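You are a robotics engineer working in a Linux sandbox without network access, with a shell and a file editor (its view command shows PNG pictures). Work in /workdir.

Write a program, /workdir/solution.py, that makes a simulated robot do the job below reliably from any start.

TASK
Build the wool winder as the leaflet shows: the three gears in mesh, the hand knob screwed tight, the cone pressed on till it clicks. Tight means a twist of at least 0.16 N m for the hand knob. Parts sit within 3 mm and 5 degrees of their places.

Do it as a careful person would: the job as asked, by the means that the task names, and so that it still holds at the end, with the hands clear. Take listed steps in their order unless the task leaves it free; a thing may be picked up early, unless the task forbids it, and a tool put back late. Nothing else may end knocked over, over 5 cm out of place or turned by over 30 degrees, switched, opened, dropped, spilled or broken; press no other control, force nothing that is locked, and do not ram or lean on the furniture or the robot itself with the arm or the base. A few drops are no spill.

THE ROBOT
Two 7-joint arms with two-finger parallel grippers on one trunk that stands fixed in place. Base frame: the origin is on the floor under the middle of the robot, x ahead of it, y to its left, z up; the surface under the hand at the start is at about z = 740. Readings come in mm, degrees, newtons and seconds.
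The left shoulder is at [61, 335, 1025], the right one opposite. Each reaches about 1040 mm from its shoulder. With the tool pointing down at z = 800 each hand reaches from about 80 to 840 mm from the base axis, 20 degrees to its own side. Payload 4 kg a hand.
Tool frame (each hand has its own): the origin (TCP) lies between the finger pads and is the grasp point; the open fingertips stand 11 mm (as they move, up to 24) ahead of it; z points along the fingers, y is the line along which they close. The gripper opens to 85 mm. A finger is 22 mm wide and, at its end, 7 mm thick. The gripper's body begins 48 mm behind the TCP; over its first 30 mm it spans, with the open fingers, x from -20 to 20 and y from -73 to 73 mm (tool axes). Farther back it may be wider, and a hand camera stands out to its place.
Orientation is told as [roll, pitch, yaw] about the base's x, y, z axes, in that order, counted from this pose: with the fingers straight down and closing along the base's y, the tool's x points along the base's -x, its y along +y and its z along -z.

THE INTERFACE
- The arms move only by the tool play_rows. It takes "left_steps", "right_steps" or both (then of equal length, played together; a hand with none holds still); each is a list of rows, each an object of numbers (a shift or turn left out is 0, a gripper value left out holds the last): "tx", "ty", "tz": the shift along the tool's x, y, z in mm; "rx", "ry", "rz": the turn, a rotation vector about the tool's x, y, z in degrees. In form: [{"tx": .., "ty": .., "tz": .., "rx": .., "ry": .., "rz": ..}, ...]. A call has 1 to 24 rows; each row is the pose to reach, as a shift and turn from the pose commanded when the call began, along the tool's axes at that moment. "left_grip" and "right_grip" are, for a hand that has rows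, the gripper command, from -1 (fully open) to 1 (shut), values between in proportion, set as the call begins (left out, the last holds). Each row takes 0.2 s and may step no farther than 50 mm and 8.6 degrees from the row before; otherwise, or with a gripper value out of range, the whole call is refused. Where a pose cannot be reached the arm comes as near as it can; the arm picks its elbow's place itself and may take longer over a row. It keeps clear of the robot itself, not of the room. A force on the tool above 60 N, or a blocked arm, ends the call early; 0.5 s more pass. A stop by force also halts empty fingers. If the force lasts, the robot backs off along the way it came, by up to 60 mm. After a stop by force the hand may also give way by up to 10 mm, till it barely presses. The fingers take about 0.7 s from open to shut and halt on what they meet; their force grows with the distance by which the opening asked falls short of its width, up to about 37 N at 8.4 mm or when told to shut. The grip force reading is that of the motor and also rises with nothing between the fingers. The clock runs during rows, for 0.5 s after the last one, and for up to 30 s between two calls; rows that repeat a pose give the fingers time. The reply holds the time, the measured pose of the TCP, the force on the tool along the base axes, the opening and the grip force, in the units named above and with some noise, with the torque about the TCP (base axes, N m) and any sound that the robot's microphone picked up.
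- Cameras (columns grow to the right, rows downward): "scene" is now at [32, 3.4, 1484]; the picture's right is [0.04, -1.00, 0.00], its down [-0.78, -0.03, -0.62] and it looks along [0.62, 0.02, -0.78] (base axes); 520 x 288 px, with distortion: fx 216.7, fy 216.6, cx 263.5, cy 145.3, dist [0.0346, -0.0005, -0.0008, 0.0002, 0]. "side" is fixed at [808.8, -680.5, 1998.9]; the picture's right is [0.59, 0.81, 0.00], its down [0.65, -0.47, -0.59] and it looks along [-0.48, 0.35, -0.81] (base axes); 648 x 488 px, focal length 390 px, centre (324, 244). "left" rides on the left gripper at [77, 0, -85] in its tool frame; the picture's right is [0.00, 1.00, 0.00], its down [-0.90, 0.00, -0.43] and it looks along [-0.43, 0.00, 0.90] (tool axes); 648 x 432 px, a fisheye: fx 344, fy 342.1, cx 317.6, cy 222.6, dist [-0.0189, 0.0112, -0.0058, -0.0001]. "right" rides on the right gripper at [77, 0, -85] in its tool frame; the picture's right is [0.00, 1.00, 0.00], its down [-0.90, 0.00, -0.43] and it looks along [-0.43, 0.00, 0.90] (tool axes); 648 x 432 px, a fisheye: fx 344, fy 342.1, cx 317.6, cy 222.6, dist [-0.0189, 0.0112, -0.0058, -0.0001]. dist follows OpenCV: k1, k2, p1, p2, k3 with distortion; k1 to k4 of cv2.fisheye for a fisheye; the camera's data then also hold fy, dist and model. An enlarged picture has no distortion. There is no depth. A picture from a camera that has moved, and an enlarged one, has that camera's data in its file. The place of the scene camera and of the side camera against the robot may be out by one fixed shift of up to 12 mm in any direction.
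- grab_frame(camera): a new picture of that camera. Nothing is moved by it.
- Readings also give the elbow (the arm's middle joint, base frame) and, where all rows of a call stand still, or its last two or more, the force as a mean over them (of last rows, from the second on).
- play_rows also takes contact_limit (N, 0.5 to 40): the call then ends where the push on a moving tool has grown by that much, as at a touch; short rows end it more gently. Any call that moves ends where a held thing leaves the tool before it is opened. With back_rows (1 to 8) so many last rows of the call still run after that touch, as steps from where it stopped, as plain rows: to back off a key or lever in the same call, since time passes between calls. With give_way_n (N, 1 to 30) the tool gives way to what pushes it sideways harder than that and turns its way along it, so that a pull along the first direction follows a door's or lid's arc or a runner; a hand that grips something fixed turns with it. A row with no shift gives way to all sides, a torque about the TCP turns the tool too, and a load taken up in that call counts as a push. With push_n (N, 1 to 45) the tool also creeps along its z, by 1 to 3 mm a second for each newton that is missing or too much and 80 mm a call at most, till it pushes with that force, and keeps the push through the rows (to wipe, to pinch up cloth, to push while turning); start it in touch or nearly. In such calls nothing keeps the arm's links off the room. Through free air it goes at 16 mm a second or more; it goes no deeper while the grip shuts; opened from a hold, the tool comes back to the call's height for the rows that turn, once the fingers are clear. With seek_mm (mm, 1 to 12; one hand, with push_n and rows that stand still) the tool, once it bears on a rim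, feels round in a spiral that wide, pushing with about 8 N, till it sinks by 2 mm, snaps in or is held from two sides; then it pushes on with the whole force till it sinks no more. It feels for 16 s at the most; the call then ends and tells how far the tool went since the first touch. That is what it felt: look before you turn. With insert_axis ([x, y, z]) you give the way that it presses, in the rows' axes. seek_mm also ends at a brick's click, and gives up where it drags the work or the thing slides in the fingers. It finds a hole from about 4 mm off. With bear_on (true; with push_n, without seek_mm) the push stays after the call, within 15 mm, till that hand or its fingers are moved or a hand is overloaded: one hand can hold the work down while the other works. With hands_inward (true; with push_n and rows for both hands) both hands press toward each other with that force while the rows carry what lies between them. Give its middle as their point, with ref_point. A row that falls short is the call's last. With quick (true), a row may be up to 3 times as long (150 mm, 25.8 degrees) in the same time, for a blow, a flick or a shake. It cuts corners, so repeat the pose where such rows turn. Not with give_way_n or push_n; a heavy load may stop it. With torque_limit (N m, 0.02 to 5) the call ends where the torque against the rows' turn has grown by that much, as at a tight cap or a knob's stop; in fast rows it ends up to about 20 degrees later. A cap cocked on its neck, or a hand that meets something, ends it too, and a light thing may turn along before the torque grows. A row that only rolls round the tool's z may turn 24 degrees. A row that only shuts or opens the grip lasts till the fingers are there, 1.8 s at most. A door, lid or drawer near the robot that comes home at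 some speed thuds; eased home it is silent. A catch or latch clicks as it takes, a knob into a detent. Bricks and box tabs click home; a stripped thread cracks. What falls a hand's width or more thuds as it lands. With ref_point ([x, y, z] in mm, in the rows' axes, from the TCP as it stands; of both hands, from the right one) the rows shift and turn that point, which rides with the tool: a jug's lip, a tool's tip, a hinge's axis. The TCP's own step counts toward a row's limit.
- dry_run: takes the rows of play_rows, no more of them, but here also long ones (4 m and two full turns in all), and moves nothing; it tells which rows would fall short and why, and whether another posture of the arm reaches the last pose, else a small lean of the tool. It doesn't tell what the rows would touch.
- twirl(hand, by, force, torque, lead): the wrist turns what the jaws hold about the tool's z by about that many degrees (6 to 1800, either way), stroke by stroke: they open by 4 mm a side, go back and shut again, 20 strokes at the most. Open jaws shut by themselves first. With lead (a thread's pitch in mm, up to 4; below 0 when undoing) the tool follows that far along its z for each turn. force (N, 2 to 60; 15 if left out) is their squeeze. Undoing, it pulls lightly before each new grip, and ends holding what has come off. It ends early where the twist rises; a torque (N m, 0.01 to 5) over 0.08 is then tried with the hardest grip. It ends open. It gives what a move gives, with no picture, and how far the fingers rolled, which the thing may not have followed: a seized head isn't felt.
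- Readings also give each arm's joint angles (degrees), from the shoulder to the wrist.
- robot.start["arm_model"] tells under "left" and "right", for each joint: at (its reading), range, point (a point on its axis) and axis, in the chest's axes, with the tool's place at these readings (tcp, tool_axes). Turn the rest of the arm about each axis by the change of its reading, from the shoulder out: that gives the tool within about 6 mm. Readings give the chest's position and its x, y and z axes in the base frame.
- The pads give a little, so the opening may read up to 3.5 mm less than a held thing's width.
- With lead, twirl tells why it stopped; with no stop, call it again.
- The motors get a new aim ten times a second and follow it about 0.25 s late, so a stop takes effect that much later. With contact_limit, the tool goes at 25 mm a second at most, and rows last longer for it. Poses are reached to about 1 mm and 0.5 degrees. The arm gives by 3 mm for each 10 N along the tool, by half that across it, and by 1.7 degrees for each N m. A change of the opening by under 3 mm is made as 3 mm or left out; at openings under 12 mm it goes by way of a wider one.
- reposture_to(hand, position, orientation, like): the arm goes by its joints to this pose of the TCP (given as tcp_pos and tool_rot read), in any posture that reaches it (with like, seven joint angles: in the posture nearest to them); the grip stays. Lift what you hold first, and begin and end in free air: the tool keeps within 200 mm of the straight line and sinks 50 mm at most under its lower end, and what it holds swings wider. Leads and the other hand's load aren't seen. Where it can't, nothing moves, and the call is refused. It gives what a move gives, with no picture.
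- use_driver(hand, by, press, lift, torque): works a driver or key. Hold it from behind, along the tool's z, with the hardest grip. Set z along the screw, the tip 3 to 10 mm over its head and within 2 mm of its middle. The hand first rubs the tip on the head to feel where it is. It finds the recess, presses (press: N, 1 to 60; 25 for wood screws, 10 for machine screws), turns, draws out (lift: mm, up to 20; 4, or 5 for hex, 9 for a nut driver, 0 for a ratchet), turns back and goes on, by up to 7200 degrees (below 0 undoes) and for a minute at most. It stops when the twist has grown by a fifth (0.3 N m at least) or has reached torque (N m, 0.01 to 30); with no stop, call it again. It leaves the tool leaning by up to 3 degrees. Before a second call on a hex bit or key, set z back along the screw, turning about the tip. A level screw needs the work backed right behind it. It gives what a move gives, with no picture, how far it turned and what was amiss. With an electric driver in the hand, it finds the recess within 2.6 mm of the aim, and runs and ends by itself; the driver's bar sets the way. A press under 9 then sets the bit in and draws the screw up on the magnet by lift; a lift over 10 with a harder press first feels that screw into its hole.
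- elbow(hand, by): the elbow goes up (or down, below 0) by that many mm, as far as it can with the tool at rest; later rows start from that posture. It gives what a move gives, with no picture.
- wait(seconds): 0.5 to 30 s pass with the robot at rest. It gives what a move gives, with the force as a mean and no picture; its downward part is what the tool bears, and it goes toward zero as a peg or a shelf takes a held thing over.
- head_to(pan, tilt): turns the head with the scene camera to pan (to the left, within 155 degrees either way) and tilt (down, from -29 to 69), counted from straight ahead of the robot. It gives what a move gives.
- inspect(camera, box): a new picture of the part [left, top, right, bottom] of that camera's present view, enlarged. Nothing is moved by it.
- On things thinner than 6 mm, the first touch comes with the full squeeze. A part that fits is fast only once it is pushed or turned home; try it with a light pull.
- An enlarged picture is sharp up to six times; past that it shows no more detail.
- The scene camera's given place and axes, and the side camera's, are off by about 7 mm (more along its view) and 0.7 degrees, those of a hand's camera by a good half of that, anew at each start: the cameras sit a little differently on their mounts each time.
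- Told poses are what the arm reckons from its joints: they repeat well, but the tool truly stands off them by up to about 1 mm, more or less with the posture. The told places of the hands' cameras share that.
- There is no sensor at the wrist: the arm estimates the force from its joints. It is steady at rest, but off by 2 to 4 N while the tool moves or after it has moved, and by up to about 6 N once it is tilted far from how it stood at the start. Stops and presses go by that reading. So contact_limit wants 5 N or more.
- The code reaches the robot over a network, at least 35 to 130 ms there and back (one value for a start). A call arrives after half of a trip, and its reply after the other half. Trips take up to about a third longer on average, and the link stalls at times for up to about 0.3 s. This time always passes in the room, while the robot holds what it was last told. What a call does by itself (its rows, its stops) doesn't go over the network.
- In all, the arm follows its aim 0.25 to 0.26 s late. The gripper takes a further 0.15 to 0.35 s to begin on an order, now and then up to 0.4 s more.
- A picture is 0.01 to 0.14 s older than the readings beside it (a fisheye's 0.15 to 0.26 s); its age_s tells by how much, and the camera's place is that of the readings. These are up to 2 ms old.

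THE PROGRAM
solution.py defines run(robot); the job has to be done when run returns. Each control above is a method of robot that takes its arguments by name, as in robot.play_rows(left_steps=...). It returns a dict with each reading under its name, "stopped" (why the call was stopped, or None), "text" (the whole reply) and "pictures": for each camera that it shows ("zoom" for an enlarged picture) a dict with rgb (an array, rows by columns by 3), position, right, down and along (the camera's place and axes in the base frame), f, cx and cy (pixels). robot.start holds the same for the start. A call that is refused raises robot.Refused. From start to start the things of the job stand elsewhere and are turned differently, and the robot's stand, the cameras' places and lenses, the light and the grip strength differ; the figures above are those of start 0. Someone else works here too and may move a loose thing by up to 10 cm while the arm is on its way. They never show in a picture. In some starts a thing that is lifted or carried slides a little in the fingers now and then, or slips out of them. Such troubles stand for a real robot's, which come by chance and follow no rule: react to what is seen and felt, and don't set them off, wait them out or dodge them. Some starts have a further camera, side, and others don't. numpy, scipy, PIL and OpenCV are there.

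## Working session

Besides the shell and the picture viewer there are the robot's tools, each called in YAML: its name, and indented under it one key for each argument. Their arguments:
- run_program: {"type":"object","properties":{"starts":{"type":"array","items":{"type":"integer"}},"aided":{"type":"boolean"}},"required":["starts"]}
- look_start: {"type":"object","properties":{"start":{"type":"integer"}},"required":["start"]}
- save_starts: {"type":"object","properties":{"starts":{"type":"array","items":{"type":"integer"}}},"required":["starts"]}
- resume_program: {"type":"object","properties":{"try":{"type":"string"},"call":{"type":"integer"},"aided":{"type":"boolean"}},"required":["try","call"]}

Start 0 reads:
t: 0.0
left_tcp_pos: [446.9, 108.3, 1065.5]
left_tool_rot: [0.0, 0.0, -0.1]
left_contact_force: [0.0, 0.0, 0.0]
left_moment: [0.0, 0.0, 0.0]
left_finger_gap: 85.1
left_finger_force: 0.0
left_joint angles: [13.1, 20.6, -24.5, 79.4, 8.5, 81.7, 142.7]
left_elbow: [204.1, 302.9, 1418.9]
right_tcp_pos: [450.3, -304.4, 1069.2]
right_tool_rot: [0.0, 0.0, 0.0]
right_contact_force: [0.0, 0.0, 0.0]
right_moment: [0.0, 0.0, 0.0]
right_finger_gap: 85.1
right_finger_force: 0.1
right_joint angles: [-46.7, 32.1, -83.4, 87.9, 31.9, 88.3, 143.3]
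right_elbow: [201.9, -497.1, 1384.9]
chest position: [-0.2, 0.1, 1024.9]
chest axes: [[1.0, -0.0004, 0.0], [0.0004, 1.0, 0.0], [0.0, 0.0, 1.0]]
head pan, tilt: [2.3, 51.6]
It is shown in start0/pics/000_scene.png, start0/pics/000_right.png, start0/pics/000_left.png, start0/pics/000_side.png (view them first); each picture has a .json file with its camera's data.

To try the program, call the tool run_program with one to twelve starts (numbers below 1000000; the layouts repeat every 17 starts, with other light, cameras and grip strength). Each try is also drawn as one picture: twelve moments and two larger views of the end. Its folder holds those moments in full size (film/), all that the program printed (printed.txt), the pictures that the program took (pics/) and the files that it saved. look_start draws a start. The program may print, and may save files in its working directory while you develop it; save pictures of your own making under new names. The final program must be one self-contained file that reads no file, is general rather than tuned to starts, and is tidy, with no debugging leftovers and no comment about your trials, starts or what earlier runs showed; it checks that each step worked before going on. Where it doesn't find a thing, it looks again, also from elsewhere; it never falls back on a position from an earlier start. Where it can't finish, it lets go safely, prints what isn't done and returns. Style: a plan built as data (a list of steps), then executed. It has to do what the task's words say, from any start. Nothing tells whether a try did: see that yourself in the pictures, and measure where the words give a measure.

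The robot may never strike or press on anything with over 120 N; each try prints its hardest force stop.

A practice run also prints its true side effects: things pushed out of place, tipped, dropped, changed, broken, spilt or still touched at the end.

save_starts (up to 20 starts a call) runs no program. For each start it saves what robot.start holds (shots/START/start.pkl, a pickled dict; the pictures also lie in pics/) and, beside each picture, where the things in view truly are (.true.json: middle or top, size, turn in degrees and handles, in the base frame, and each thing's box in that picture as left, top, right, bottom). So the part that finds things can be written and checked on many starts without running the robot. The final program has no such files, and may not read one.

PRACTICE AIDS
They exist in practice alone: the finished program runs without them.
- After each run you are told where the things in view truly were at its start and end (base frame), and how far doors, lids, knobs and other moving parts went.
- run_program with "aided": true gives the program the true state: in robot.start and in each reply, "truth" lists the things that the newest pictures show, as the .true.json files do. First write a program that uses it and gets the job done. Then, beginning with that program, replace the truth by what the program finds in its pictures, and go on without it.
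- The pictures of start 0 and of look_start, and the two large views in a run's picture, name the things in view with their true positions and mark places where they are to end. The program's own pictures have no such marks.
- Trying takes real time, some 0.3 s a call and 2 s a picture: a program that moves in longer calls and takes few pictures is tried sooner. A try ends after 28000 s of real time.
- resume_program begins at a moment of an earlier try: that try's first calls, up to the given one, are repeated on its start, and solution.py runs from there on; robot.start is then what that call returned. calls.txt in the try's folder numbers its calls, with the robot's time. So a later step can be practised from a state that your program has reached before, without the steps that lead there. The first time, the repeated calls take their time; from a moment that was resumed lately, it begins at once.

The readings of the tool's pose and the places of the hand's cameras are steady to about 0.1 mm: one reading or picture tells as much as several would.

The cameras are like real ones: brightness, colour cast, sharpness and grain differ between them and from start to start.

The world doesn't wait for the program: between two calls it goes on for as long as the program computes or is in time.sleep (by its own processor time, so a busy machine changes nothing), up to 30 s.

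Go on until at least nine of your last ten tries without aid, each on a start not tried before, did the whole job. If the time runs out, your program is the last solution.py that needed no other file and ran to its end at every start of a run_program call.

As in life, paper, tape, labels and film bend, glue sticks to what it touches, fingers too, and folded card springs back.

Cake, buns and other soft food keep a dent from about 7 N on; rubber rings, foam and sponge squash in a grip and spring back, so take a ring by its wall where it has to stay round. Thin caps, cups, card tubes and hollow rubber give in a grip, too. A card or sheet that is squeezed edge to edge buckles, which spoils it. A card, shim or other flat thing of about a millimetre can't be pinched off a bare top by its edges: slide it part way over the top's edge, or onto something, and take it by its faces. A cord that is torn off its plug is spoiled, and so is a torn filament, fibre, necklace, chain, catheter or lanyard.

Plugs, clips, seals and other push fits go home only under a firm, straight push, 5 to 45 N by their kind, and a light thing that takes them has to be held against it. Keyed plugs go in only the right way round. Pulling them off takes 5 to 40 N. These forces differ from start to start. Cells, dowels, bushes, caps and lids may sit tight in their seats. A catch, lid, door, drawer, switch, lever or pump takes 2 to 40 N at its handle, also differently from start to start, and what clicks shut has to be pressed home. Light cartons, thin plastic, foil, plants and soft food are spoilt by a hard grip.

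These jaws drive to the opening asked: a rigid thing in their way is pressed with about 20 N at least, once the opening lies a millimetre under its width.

```bash
cd /workdir; ls -laR . | head -50; cat start0/pics/*.json; nproc; python3 --version
```

```text
.:
total 16
drwxr-xr-x  4 agent agent 4096 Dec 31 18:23 .
drwxr-xr-x 22 root  root  4096 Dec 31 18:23 ..
drwxr-xr-x  2 agent agent 4096 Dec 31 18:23 pics
drwxr-xr-x  3 agent agent 4096 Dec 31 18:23 start0

./pics:
total 8
drwxr-xr-x 2 agent agent 4096 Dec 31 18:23 .
drwxr-xr-x 4 agent agent 4096 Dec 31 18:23 ..

./start0:
total 12
drwxr-xr-x 3 agent agent 4096 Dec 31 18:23 .
drwxr-xr-x 4 agent agent 4096 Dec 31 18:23 ..
drwxr-xr-x 2 agent agent 4096 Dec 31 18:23 pics

./start0/pics:
total 1344
drwxr-xr-x 2 agent agent   4096 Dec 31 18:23 .
drwxr-xr-x 3 agent agent   4096 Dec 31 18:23 ..
-rw-r--r-- 1 agent agent    269 Jan  1  1970 000_left.json
-rw-r--r-- 1 agent agent 333335 Jan  1  1970 000_left.png
-rw-r--r-- 1 agent agent    274 Jan  1  1970 000_right.json
-rw-r--r-- 1 agent agent 350447 Jan  1  1970 000_right.png
-rw-r--r-- 1 agent agent    271 Jan  1  1970 000_scene.json
-rw-r--r-- 1 agent agent 202024 Jan  1  1970 000_scene.png
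-rw-r--r-- 1 agent agent    196 Jan  1  1970 000_side.json
-rw-r--r-- 1 agent agent 458435 Jan  1  1970 000_side.png
{"position": [370.6, 108.2, 1150.6], "right": [0.0014, 1.0, -0.0005], "down": [0.9024, -0.001, 0.431], "along": [0.431, -0.001, -0.9024], "f": 344.0, "cx": 317.6, "cy": 222.6, "fy": 342.1, "dist": [-0.0189, 0.0112, -0.0058, -0.0001], "model": "fisheye", "age_s": 0.206}{"position": [374.0, -304.6, 1152.5], "right": [0.0008, 1.0, -0.0005], "down": [0.9022, -0.0005, 0.4313], "along": [0.4313, -0.0007, -0.9022], "f": 344.0, "cx": 317.6, "cy": 222.6, "fy": 342.1, "dist": [-0.0189, 0.0112, -0.0058, -0.0001], "model": "fisheye", "age_s": 0.176}{"position": [32.0, 3.4, 1484.0], "right": [0.039, -0.9992, 0.0], "down": [-0.7828, -0.0306, -0.6215], "along": [0.6211, 0.0242, -0.7834], "f": 216.7, "cx": 263.5, "cy": 145.3, "fy": 216.6, "dist": [0.0346, -0.0005, -0.0008, 0.0002, 0], "model": "radial", "age_s": 0.084}{"position": [808.8, -680.5, 1998.9], "right": [0.5857, 0.8105, 0.0], "down": [0.6536, -0.4723, -0.5914], "along": [-0.4793, 0.3464, -0.8064], "f": 390.5, "cx": 324.0, "cy": 244.0, "age_s": 0.096}2
Python 3.13.15
```

View /workdir/start0/pics/000_scene.png

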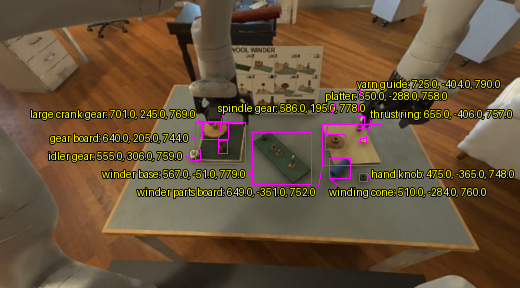

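View /workdir/start0/pics/000_right.png

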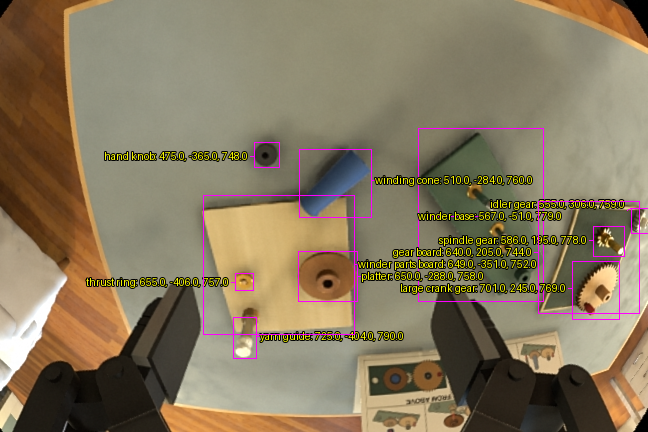

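View /workdir/start0/pics/000_left.png

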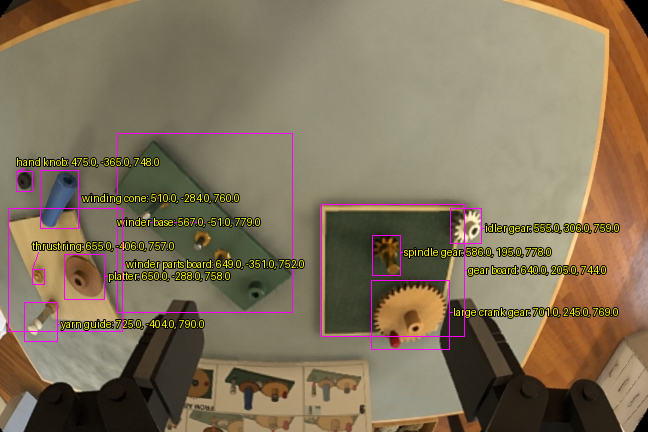

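View /workdir/start0/pics/000_side.png

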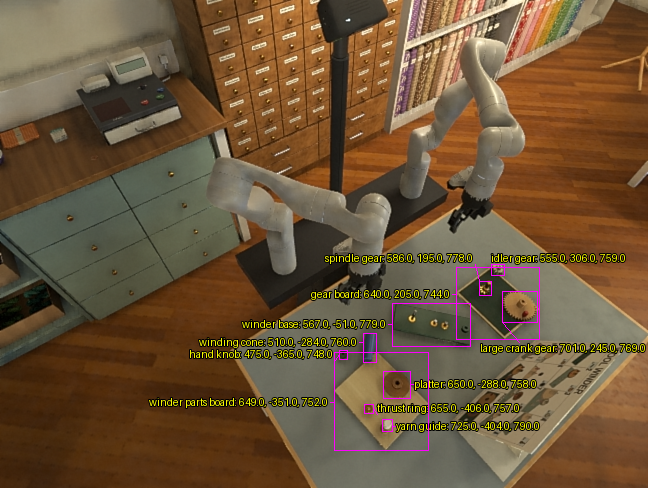

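```bash
cd /workdir; cat > solution.py <<'EOF'
import pickle
def run(robot):
    s = robot.start
    print({k:(v if k!='pictures' else list(v)) for k,v in s.items()})
    r = robot.inspect(camera="scene", box=[215,35,335,115])
    print(r['text'])
    r = robot.inspect(camera="scene", box=[180,100,400,200])
    try:
        r = robot.inspect(camera="side", box=[450,335,645,485])
    except Exception as e: print(e)
    r = robot.inspect(camera="right", box=[400,110,560,310])
    r = robot.inspect(camera="right", box=[200,130,400,370])
    r = robot.inspect(camera="left", box=[310,190,490,360])
    r = robot.inspect(camera="left", box=[110,130,300,320])
    print(r)
EOF
```

```text
(no output)
```

run_program:
  starts: [0]
  aided: true

```text
start 0: the program ran to its end; ended at 1 s after 7 calls; force stops 0; side effects: none; picture: runs/001_start0/film.png
truly, at the start (base frame, mm): winder base middle [567.0, -51.0, 779.0], turned 41.0 degrees; large crank gear middle [701.0, 245.0, 769.0], turned 144.0 degrees; idler gear middle [555.0, 306.0, 759.0], turned 108.0 degrees; spindle gear middle [586.0, 195.0, 778.0], turned 18.0 degrees; thrust ring middle [655.0, -406.0, 757.0], turned -84.0 degrees; platter middle [650.0, -288.0, 758.0], turned 22.0 degrees; yarn guide middle [725.0, -404.0, 790.0], turned -84.0 degrees; hand knob middle [475.0, -365.0, 748.0], turned 139.0 degrees; winding cone middle [510.0, -284.0, 760.0], turned 85.0 degrees; winder parts board middle [649.0, -351.0, 752.0], turned -84.0 degrees; gear board middle [640.0, 205.0, 744.0], turned -90.0 degrees
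truly, at the end (base frame, mm): winder base middle [567.0, -51.0, 779.0], turned 41.0 degrees; large crank gear middle [701.0, 245.0, 769.0], turned 144.0 degrees; idler gear middle [555.0, 306.0, 759.0], turned 108.0 degrees; spindle gear middle [586.0, 195.0, 778.0], turned 18.0 degrees; thrust ring middle [655.0, -406.0, 757.0], turned -84.0 degrees; platter middle [650.0, -288.0, 758.0], turned 22.0 degrees; yarn guide middle [725.0, -404.0, 790.0], turned -84.0 degrees; hand knob middle [475.0, -365.0, 748.0], turned 139.0 degrees; winding cone middle [510.0, -284.0, 760.0], turned 85.0 degrees; winder parts board middle [649.0, -351.0, 752.0], turned -84.0 degrees; gear board middle [640.0, 205.0, 744.0], turned -90.0 degrees
ilt': 19, 'foot_top_z': [738.0, 780.0]}, {'name': 'spindle gear', 'centre': [586.0, 195.0, 778.0], 'size': [35.0, 34.0, 61.0], 'yaw': 18.0, 'tilt': 0, 'foot_top_z': [748.0, 809.0]}, {'name': 'thrust ring', 'centre': [655.0, -406.0, 757.0], 'size': [26.0, 26.0, 5.0], 'yaw': -84.0, 'tilt': 0, 'foot_top_z': [755.0, 760.0]}, {'name': 'platter', 'centre': [650.0, -288.0, 758.0], 'size': [82.0, 82.0, 20.0], 'yaw': 22.0, 'tilt': 0, 'foot_top_z': [748.0, 768.0]}, {'name': 'yarn guide', 'centre': [725.0, -404.0, 790.0], 'size': [22.0, 21.0, 83.0], 'yaw': -84.0, 'tilt': 0, 'foot_top_z': [749.0, 832.0]}, {'name': 'hand knob', 'centre': [475.0, -365.0, 748.0], 'size': [28.0, 28.0, 16.0], 'yaw': 139.0, 'tilt': 0, 'foot_top_z': [740.0, 756.0]}, {'name': 'winding cone', 'centre': [510.0, -284.0, 760.0], 'size': [36.0, 36.0, 90.0], 'yaw': 85.0, 'tilt': 87, 'foot_top_z': [739.0, 782.0]}, {'name': 'winder parts board', 'centre': [649.0, -351.0, 752.0], 'size': [190.0, 220.0, 25.0], 'yaw': -84.0, 'tilt': 0, 'foot_top_z': [740.0, 765.0]}, {'name': 'gear board',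 'centre': [640.0, 205.0, 744.0], 'size': [190.0, 220.0, 8.0], 'yaw': -90.0, 'tilt': 0, 'foot_top_z': [740.0, 748.0]}], 'pictures': {'zoom': {'position': array([ 370.5,  108.4, 1150.7]), 'right': array([ 1.1e-03,  1.0e+00, -5.0e-04]), 'down': array([ 9.023e-01, -8.000e-04,  4.311e-01]), 'along': array([ 4.311e-01, -9.000e-04, -9.023e-01]), 'f': 970.2, 'cx': 697.7, 'cy': 315.2, 'age_s': 0.204, 'rgb': array([[[ 81,  78,  63],
        [ 79,  75,  61],
        [ 77,  74,  60],
        ...,
        [104, 101,  85],
        [103,  99,  83],
        [104, 100,  84]],

       [[ 81,  77,  62],
        [ 80,  77,  62],
        [ 79,  75,  61],
        ...,
        [104, 101,  84],
        [103, 100,  83],
        [104, 100,  84]],

       [[ 81,  76,  61],
        [ 80,  77,  61],
        [ 81,  77,  62],
        ...,
        [104, 101,  85],
        [103, 100,  83],
        [104, 101,  84]],

       ...,

       [[148, 126,  81],
        [148, 126,  82],
        [147, 126,  82],
        ...,
        [ 91,  88,  72],
        [ 92,  88,  72],
        [ 92,  88,  72]],

       [[150, 128,  83],
        [148, 127,  82],
        [148, 126,  82],
        ...,
        [ 91,  89,  72],
        [ 91,  89,  73],
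        [ 92,  88,  72]],

       [[151, 129,  86],
        [149, 127,  82],
        [148, 126,  81],
        ...,
        [ 91,  89,  72],
        [ 91,  88,  72],
        [ 91,  87,  71]]], shape=(648, 648, 3), dtype=uint8)}}}
```

save_starts:
  starts: [0,1,2,3,4,5,6,7,8,9,10,11,12,13,14,15,16]

```text
shots/0: start.pkl, pics/000_scene.true.json, pics/000_right.true.json, pics/000_left.true.json, pics/000_side.true.json
shots/1: start.pkl, pics/000_scene.true.json, pics/000_right.true.json, pics/000_left.true.json, pics/000_side.true.json
shots/2: start.pkl, pics/000_scene.true.json, pics/000_right.true.json, pics/000_left.true.json, pics/000_side.true.json
shots/3: start.pkl, pics/000_scene.true.json, pics/000_right.true.json, pics/000_left.true.json, pics/000_side.true.json
shots/4: start.pkl, pics/000_scene.true.json, pics/000_right.true.json, pics/000_left.true.json, pics/000_side.true.json
shots/5: start.pkl, pics/000_scene.true.json, pics/000_right.true.json, pics/000_left.true.json, pics/000_side.true.json
shots/6: start.pkl, pics/000_scene.true.json, pics/000_right.true.json, pics/000_left.true.json, pics/000_side.true.json
shots/7: start.pkl, pics/000_scene.true.json, pics/000_right.true.json, pics/000_left.true.json, pics/000_side.true.json
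shots/8: start.pkl, pics/000_scene.true.json, pics/000_right.true.json, pics/000_left.true.json, pics/000_side.true.json
shots/9: start.pkl, pics/000_scene.true.json, pics/000_right.true.json, pics/000_left.true.json, pics/000_side.true.json
shots/10: start.pkl, pics/000_scene.true.json, pics/000_right.true.json, pics/000_left.true.json, pics/000_side.true.json
shots/11: start.pkl, pics/000_scene.true.json, pics/000_right.true.json, pics/000_left.true.json, pics/000_side.true.json
shots/12: start.pkl, pics/000_scene.true.json, pics/000_right.true.json, pics/000_left.true.json, pics/000_side.true.json
shots/13: start.pkl, pics/000_scene.true.json, pics/000_right.true.json, pics/000_left.true.json, pics/000_side.true.json
shots/14: start.pkl, pics/000_scene.true.json, pics/000_right.true.json, pics/000_left.true.json, pics/000_side.true.json
shots/15: start.pkl, pics/000_scene.true.json, pics/000_right.true.json, pics/000_left.true.json, pics/000_side.true.json
shots/16: start.pkl, pics/000_scene.true.json, pics/000_right.true.json, pics/000_left.true.json, pics/000_side.true.json
```

```bash
cd /workdir; ls -R runs/001_start0; head -c 9000 runs/001_start0/printed.txt; cat runs/001_start0/calls.txt
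```

```text
runs/001_start0:
calls.txt
film
film.png
pics
printed.txt
solution.py

runs/001_start0/film:
00_0s.png
01_0s.png
02_0s.png
03_0s.png
04_0s.png
05_0s.png
06_1s.png
07_1s.png
08_1s.png
09_1s.png
10_1s.png
11_1s.png

runs/001_start0/pics:
000_left.json
000_left.png
000_right.json
000_right.png
000_scene.json
000_scene.png
000_side.json
000_side.png
001_zoom.json
001_zoom.png
002_zoom.json
002_zoom.png
003_zoom.json
003_zoom.png
004_zoom.json
004_zoom.png
005_zoom.json
005_zoom.png
006_zoom.json
006_zoom.png
007_zoom.json
007_zoom.png
{'stopped': None, 'text': 't: 0.0\nleft_tcp_pos: [446.9, 108.3, 1065.5]\nleft_tool_rot: [0.0, 0.0, -0.1]\nleft_contact_force: [0.0, 0.0, 0.0]\nleft_moment: [0.0, 0.0, 0.0]\nleft_finger_gap: 85.1\nleft_finger_force: 0.0\nleft_joint angles: [13.1, 20.6, -24.5, 79.4, 8.5, 81.7, 142.7]\nleft_elbow: [204.1, 302.9, 1418.9]\nright_tcp_pos: [450.3, -304.4, 1069.2]\nright_tool_rot: [0.0, 0.0, 0.0]\nright_contact_force: [0.0, 0.0, 0.0]\nright_moment: [0.0, 0.0, 0.0]\nright_finger_gap: 85.1\nright_finger_force: 0.1\nright_joint angles: [-46.7, 32.1, -83.4, 87.9, 31.9, 88.3, 143.3]\nright_elbow: [201.9, -497.1, 1384.9]\nchest position: [-0.2, 0.1, 1024.9]\nchest axes: [[1.0, -0.0004, 0.0], [0.0004, 1.0, 0.0], [0.0, 0.0, 1.0]]\nhead pan, tilt: [2.3, 51.6]', 't': 0.0, 'left_tcp_pos': [446.9, 108.3, 1065.5], 'left_tool_rot': [0.0, 0.0, -0.1], 'left_contact_force': [0.0, 0.0, 0.0], 'left_moment': [0.0, 0.0, 0.0], 'left_finger_gap': 85.1, 'left_finger_force': 0.0, 'left_joint angles': [13.1, 20.6, -24.5, 79.4, 8.5, 81.7, 142.7], 'left_elbow': [204.1, 302.9, 1418.9], 'right_tcp_pos': [450.3, -304.4, 1069.2], 'right_tool_rot': [0.0, 0.0, 0.0], 'right_contact_force': [0.0, 0.0, 0.0], 'right_moment': [0.0, 0.0, 0.0], 'right_finger_gap': 85.1, 'right_finger_force':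 0.1, 'right_joint angles': [-46.7, 32.1, -83.4, 87.9, 31.9, 88.3, 143.3], 'right_elbow': [201.9, -497.1, 1384.9], 'chest position': [-0.2, 0.1, 1024.9], 'chest axes': [[1.0, -0.0004, 0.0], [0.0004, 1.0, 0.0], [0.0, 0.0, 1.0]], 'head pan, tilt': [2.3, 51.6], 'truth': [{'name': 'winder base', 'centre': [567.0, -51.0, 779.0], 'size': [260.0, 100.0, 78.0], 'yaw': 41.0, 'tilt': 0, 'foot_top_z': [740.0, 818.0]}, {'name': 'large crank gear', 'centre': [701.0, 245.0, 769.0], 'size': [113.0, 113.0, 42.0], 'yaw': 144.0, 'tilt': 0, 'foot_top_z': [748.0, 790.0]}, {'name': 'idler gear', 'centre': [555.0, 306.0, 759.0], 'size': [47.0, 46.0, 25.0], 'yaw': 108.0, 'tilt': 19, 'foot_top_z': [738.0, 780.0]}, {'name': 'spindle gear', 'centre': [586.0, 195.0, 778.0], 'size': [35.0, 34.0, 61.0], 'yaw': 18.0, 'tilt': 0, 'foot_top_z': [748.0, 809.0]}, {'name': 'thrust ring', 'centre': [655.0, -406.0, 757.0], 'size': [26.0, 26.0, 5.0], 'yaw': -84.0, 'tilt': 0, 'foot_top_z': [755.0, 760.0]}, {'name': 'platter', 'centre': [650.0, -288.0, 758.0], 'size': [82.0, 82.0, 20.0], 'yaw': 22.0, 'tilt': 0, 'foot_top_z': [748.0, 768.0]}, {'name': 'yarn guide', 'centre': [725.0, -404.0, 790.0], 'size': [22.0, 21.0, 83.0], 'yaw': -84.0, 'tilt': 0, 'foot_top_z': [749.0, 832.0]}, {'name': 'hand knob', 'centre': [475.0, -365.0, 748.0], 'size': [28.0, 28.0, 16.0], 'yaw': 139.0, 'tilt': 0, 'foot_top_z': [740.0, 756.0]}, {'name': 'winding cone', 'centre': [510.0, -284.0, 760.0], 'size': [36.0, 36.0, 90.0], 'yaw': 85.0, 'tilt': 87, 'foot_top_z': [739.0, 782.0]}, {'name': 'winder parts board', 'centre': [649.0, -351.0, 752.0], 'size': [190.0, 220.0, 25.0], 'yaw': -84.0, 'tilt': 0, 'foot_top_z': [740.0, 765.0]}, {'name': 'gear board', 'centre': [640.0, 205.0, 744.0], 'size': [190.0, 220.0, 8.0], 'yaw': -90.0, 'tilt':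 0, 'foot_top_z': [740.0, 748.0]}], 'pictures': ['scene', 'right', 'left', 'side'], 'arm_model': {'left': {'at': [13.06, 20.65, -24.46, 79.44, 8.48, 81.73, 142.68], 'range': [[-175.0, 175.0], [-126.0, 126.0], [-175.0, 175.0], [2.0, 145.0], [-175.0, 175.0], [-117.0, 117.0], [-175.0, 175.0]], 'point': [[60.0, 330.0, -128.4], [61.2, 335.2, 0.0], [134.9, 324.7, 196.9], [203.5, 302.8, 394.7], [363.7, 172.6, 365.6], [446.9, 108.9, 350.3], [446.8, 108.7, 182.9]], 'axis': [[0.0, 0.0, -1.0], [0.226, 0.9741, 0.0], [0.3435, -0.0797, 0.9358], [0.5832, 0.7991, -0.146], [0.7866, -0.6004, -0.144], [0.6067, 0.7949, -0.0001], [-0.0002, 0.0, -1.0]], 'slides': [False, False, False, False, False, False, False], 'tcp': [446.8, 108.7, 40.8], 'tool_axes': [[-1.0, 0.0005, 0.0002], [0.0005, 1.0, 0.0], [-0.0002, 0.0, -1.0]]}, 'right': {'at': [-46.69, 32.12, -83.45, 87.9, 31.89, 88.29, 143.35], 'range': [[-175.0, 175.0], [-126.0, 126.0], [-175.0, 175.0], [2.0, 145.0], [-175.0, 175.0], [-117.0, 117.0], [-175.0, 175.0]], 'point': [[60.0, -330.0, -128.4], [56.1, -333.7, 0.0], [128.2, -419.5, 178.2], [201.8, -496.4, 359.7], [365.8, -367.7, 356.9], [450.6, -304.4, 353.8], [450.5, -304.2, 186.3]], 'axis': [[0.0, 0.0, 1.0], [0.7277, 0.6859, 0.0], [-0.3647, 0.3869, -0.8469], [-0.4941, 0.6905, 0.5282], [-0.802, -0.5966, 0.0296], [-0.5969, 0.8024, 0.0002], [0.0, -0.0002, 1.0]], 'slides': [False, False, False, False, False, False, False], 'tcp': [450.5, -304.1, 44.3], 'tool_axes': [[-1.0, 0.0001, 0.0], [0.0001, 1.0, 0.0002], [0.0, 0.0002, -1.0]]}}}
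3.65 times; it has an f, cx and cy of its own
{'stopped': None, 'text': '2.82 times; it has an f, cx and cy of its own', '2.82 times; it has an f, cx and cy of its own': '', 'truth': [{'name': 'winder base', 'centre': [567.0, -51.0, 779.0], 'size': [260.0, 100.0, 78.0], 'yaw': 41.0, 'tilt': 0, 'foot_top_z': [740.0, 818.0]}, {'name': 'large crank gear', 'centre': [701.0, 245.0, 769.0], 'size': [113.0, 113.0, 42.0], 'yaw': 144.0, 'tilt': 0, 'foot_top_z': [748.0, 790.0]}, {'name': 'idler gear', 'centre': [555.0, 306.0, 759.0], 'size': [47.0, 46.0, 25.0], 'yaw': 108.0, 'tilt': 19, 'foot_top_z': [738.0, 780.0]}, {'name': 'spindle gear', 'centre': [586.0, 195.0, 778.0], 'size': [35.0, 34.0, 61.0], 'yaw': 18.0, 'tilt': 0, 'foot_top_z': [748.0, 809.0]}, {'name': 'thrust ring', 'centre': [655.0, -406.0, 757.0], 'size': [26.0, 26.0, 5.0], 'yaw': -84.0, 'tilt': 0, 'foot_top_z': [755.0, 760.0]}, {'name': 'platter', 'centre': [650.0, -288.0, 758.0], 'size': [82.0, 82.0, 20.0], 'yaw': 22.0, 'tilt': 0, 'foot_top_z': [748.0, 768.0]}, {'name': 'yarn guide', 'centre': [725.0, -404.0, 790.0], 'size': [22.0, 21.0, 83.0], 'yaw': -84.0, 'tilt': 0, 'foot_top_z': [749.0, 832.0]}, {'name': 'hand knob', 'centre': [475.0, -365.0, 748.0], 'size': [28.0, 28.0, 16.0], 'yaw': 139.0, 'tilt': 0, 'foot_top_z': [740.0, 756.0]}, {'name': 'winding cone', 'centre': [510.0, -284.0, 760.0], 'size': [36.0, 36.0, 90.0], 'yaw': 85.0, 'tilt': 87, 'foot_top_z': [739.0, 782.0]}, {'name': 'winder parts board', 'centre': [649.0, -351.0, 752.0], 'size': [190.0, 220.0, 25.0], 'yaw': -84.0, 'tilt': 0, 'foot_top_z': [740.0, 765.0]}, {'name': 'gear board', 'centre': [640.0, 205.0, 744.0], 'size': [190.0, 220.0, 8.0], 'yaw': -90.0, 'tilt': 0, 'foot_top_z': [740.0, 748.0]}], 'pictures': {'zoom': {'position': array([ 370.5,  108.4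, 1150.7]), 'right': array([ 1.1e-03,  1.0e+00, -5.0e-04]), 'down': array([ 9.023e-01, -8.000e-04,  4.311e-01]), 'along': array([ 4.311e-01, -9.000e-04, -9.023e-01]), 'f': 970.2, 'cx': 697.7, 'cy': 315.2, 'age_s': 0.204, 'rgb': array([[[ 81,  78,  63],
        [ 79,  75,  61],
        [ 77,  74,  60],
        ...,
        [104, 101,  85],
        [103,  99,  83],
        [104, 100,  84]],

       [[ 81,  77,  62],
        [ 80,  77,  62],
        [ 79,  75,  61],
        ...,
        [104, 101,  84],
        [103, 100,  83],
        [104, 100,  84]],

       [[ 81,  76,  61],
        [ 80,  77,  61],
        [ 81,  77,  62],
        ...,
        [104, 101,  85],
        [103, 100,  83],
        [104, 101,  84]],

       ...,

       [[148, 126,  81],
        [148, 126,  82],
        [147, 126,  82],
        ...,
        [ 91,  88,  72],
        [ 92,  88,  72],
        [ 92,  88,  72]],

       [[150, 128,  83],
        [148, 127,  82],
        [148, 126,  82],
        ...,
        [ 91,  89,  72],
        [ 91,  89,  73],
        [ 92,  88,  72]],

       [[151, 129,  86],
        [149, 127,  82],
        [148, 126,  81],
        ...,
        [ 91,  89,  72],
        [ 91,  88,  72],
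        [ 91,  87,  71]]], shape=(648, 648, 3), dtype=uint8)}}}
1 0.1 s inspect
2 0.2 s inspect
3 0.2 s inspect
4 0.3 s inspect
5 0.4 s inspect
6 0.5 s inspect
7 0.6 s inspect
```

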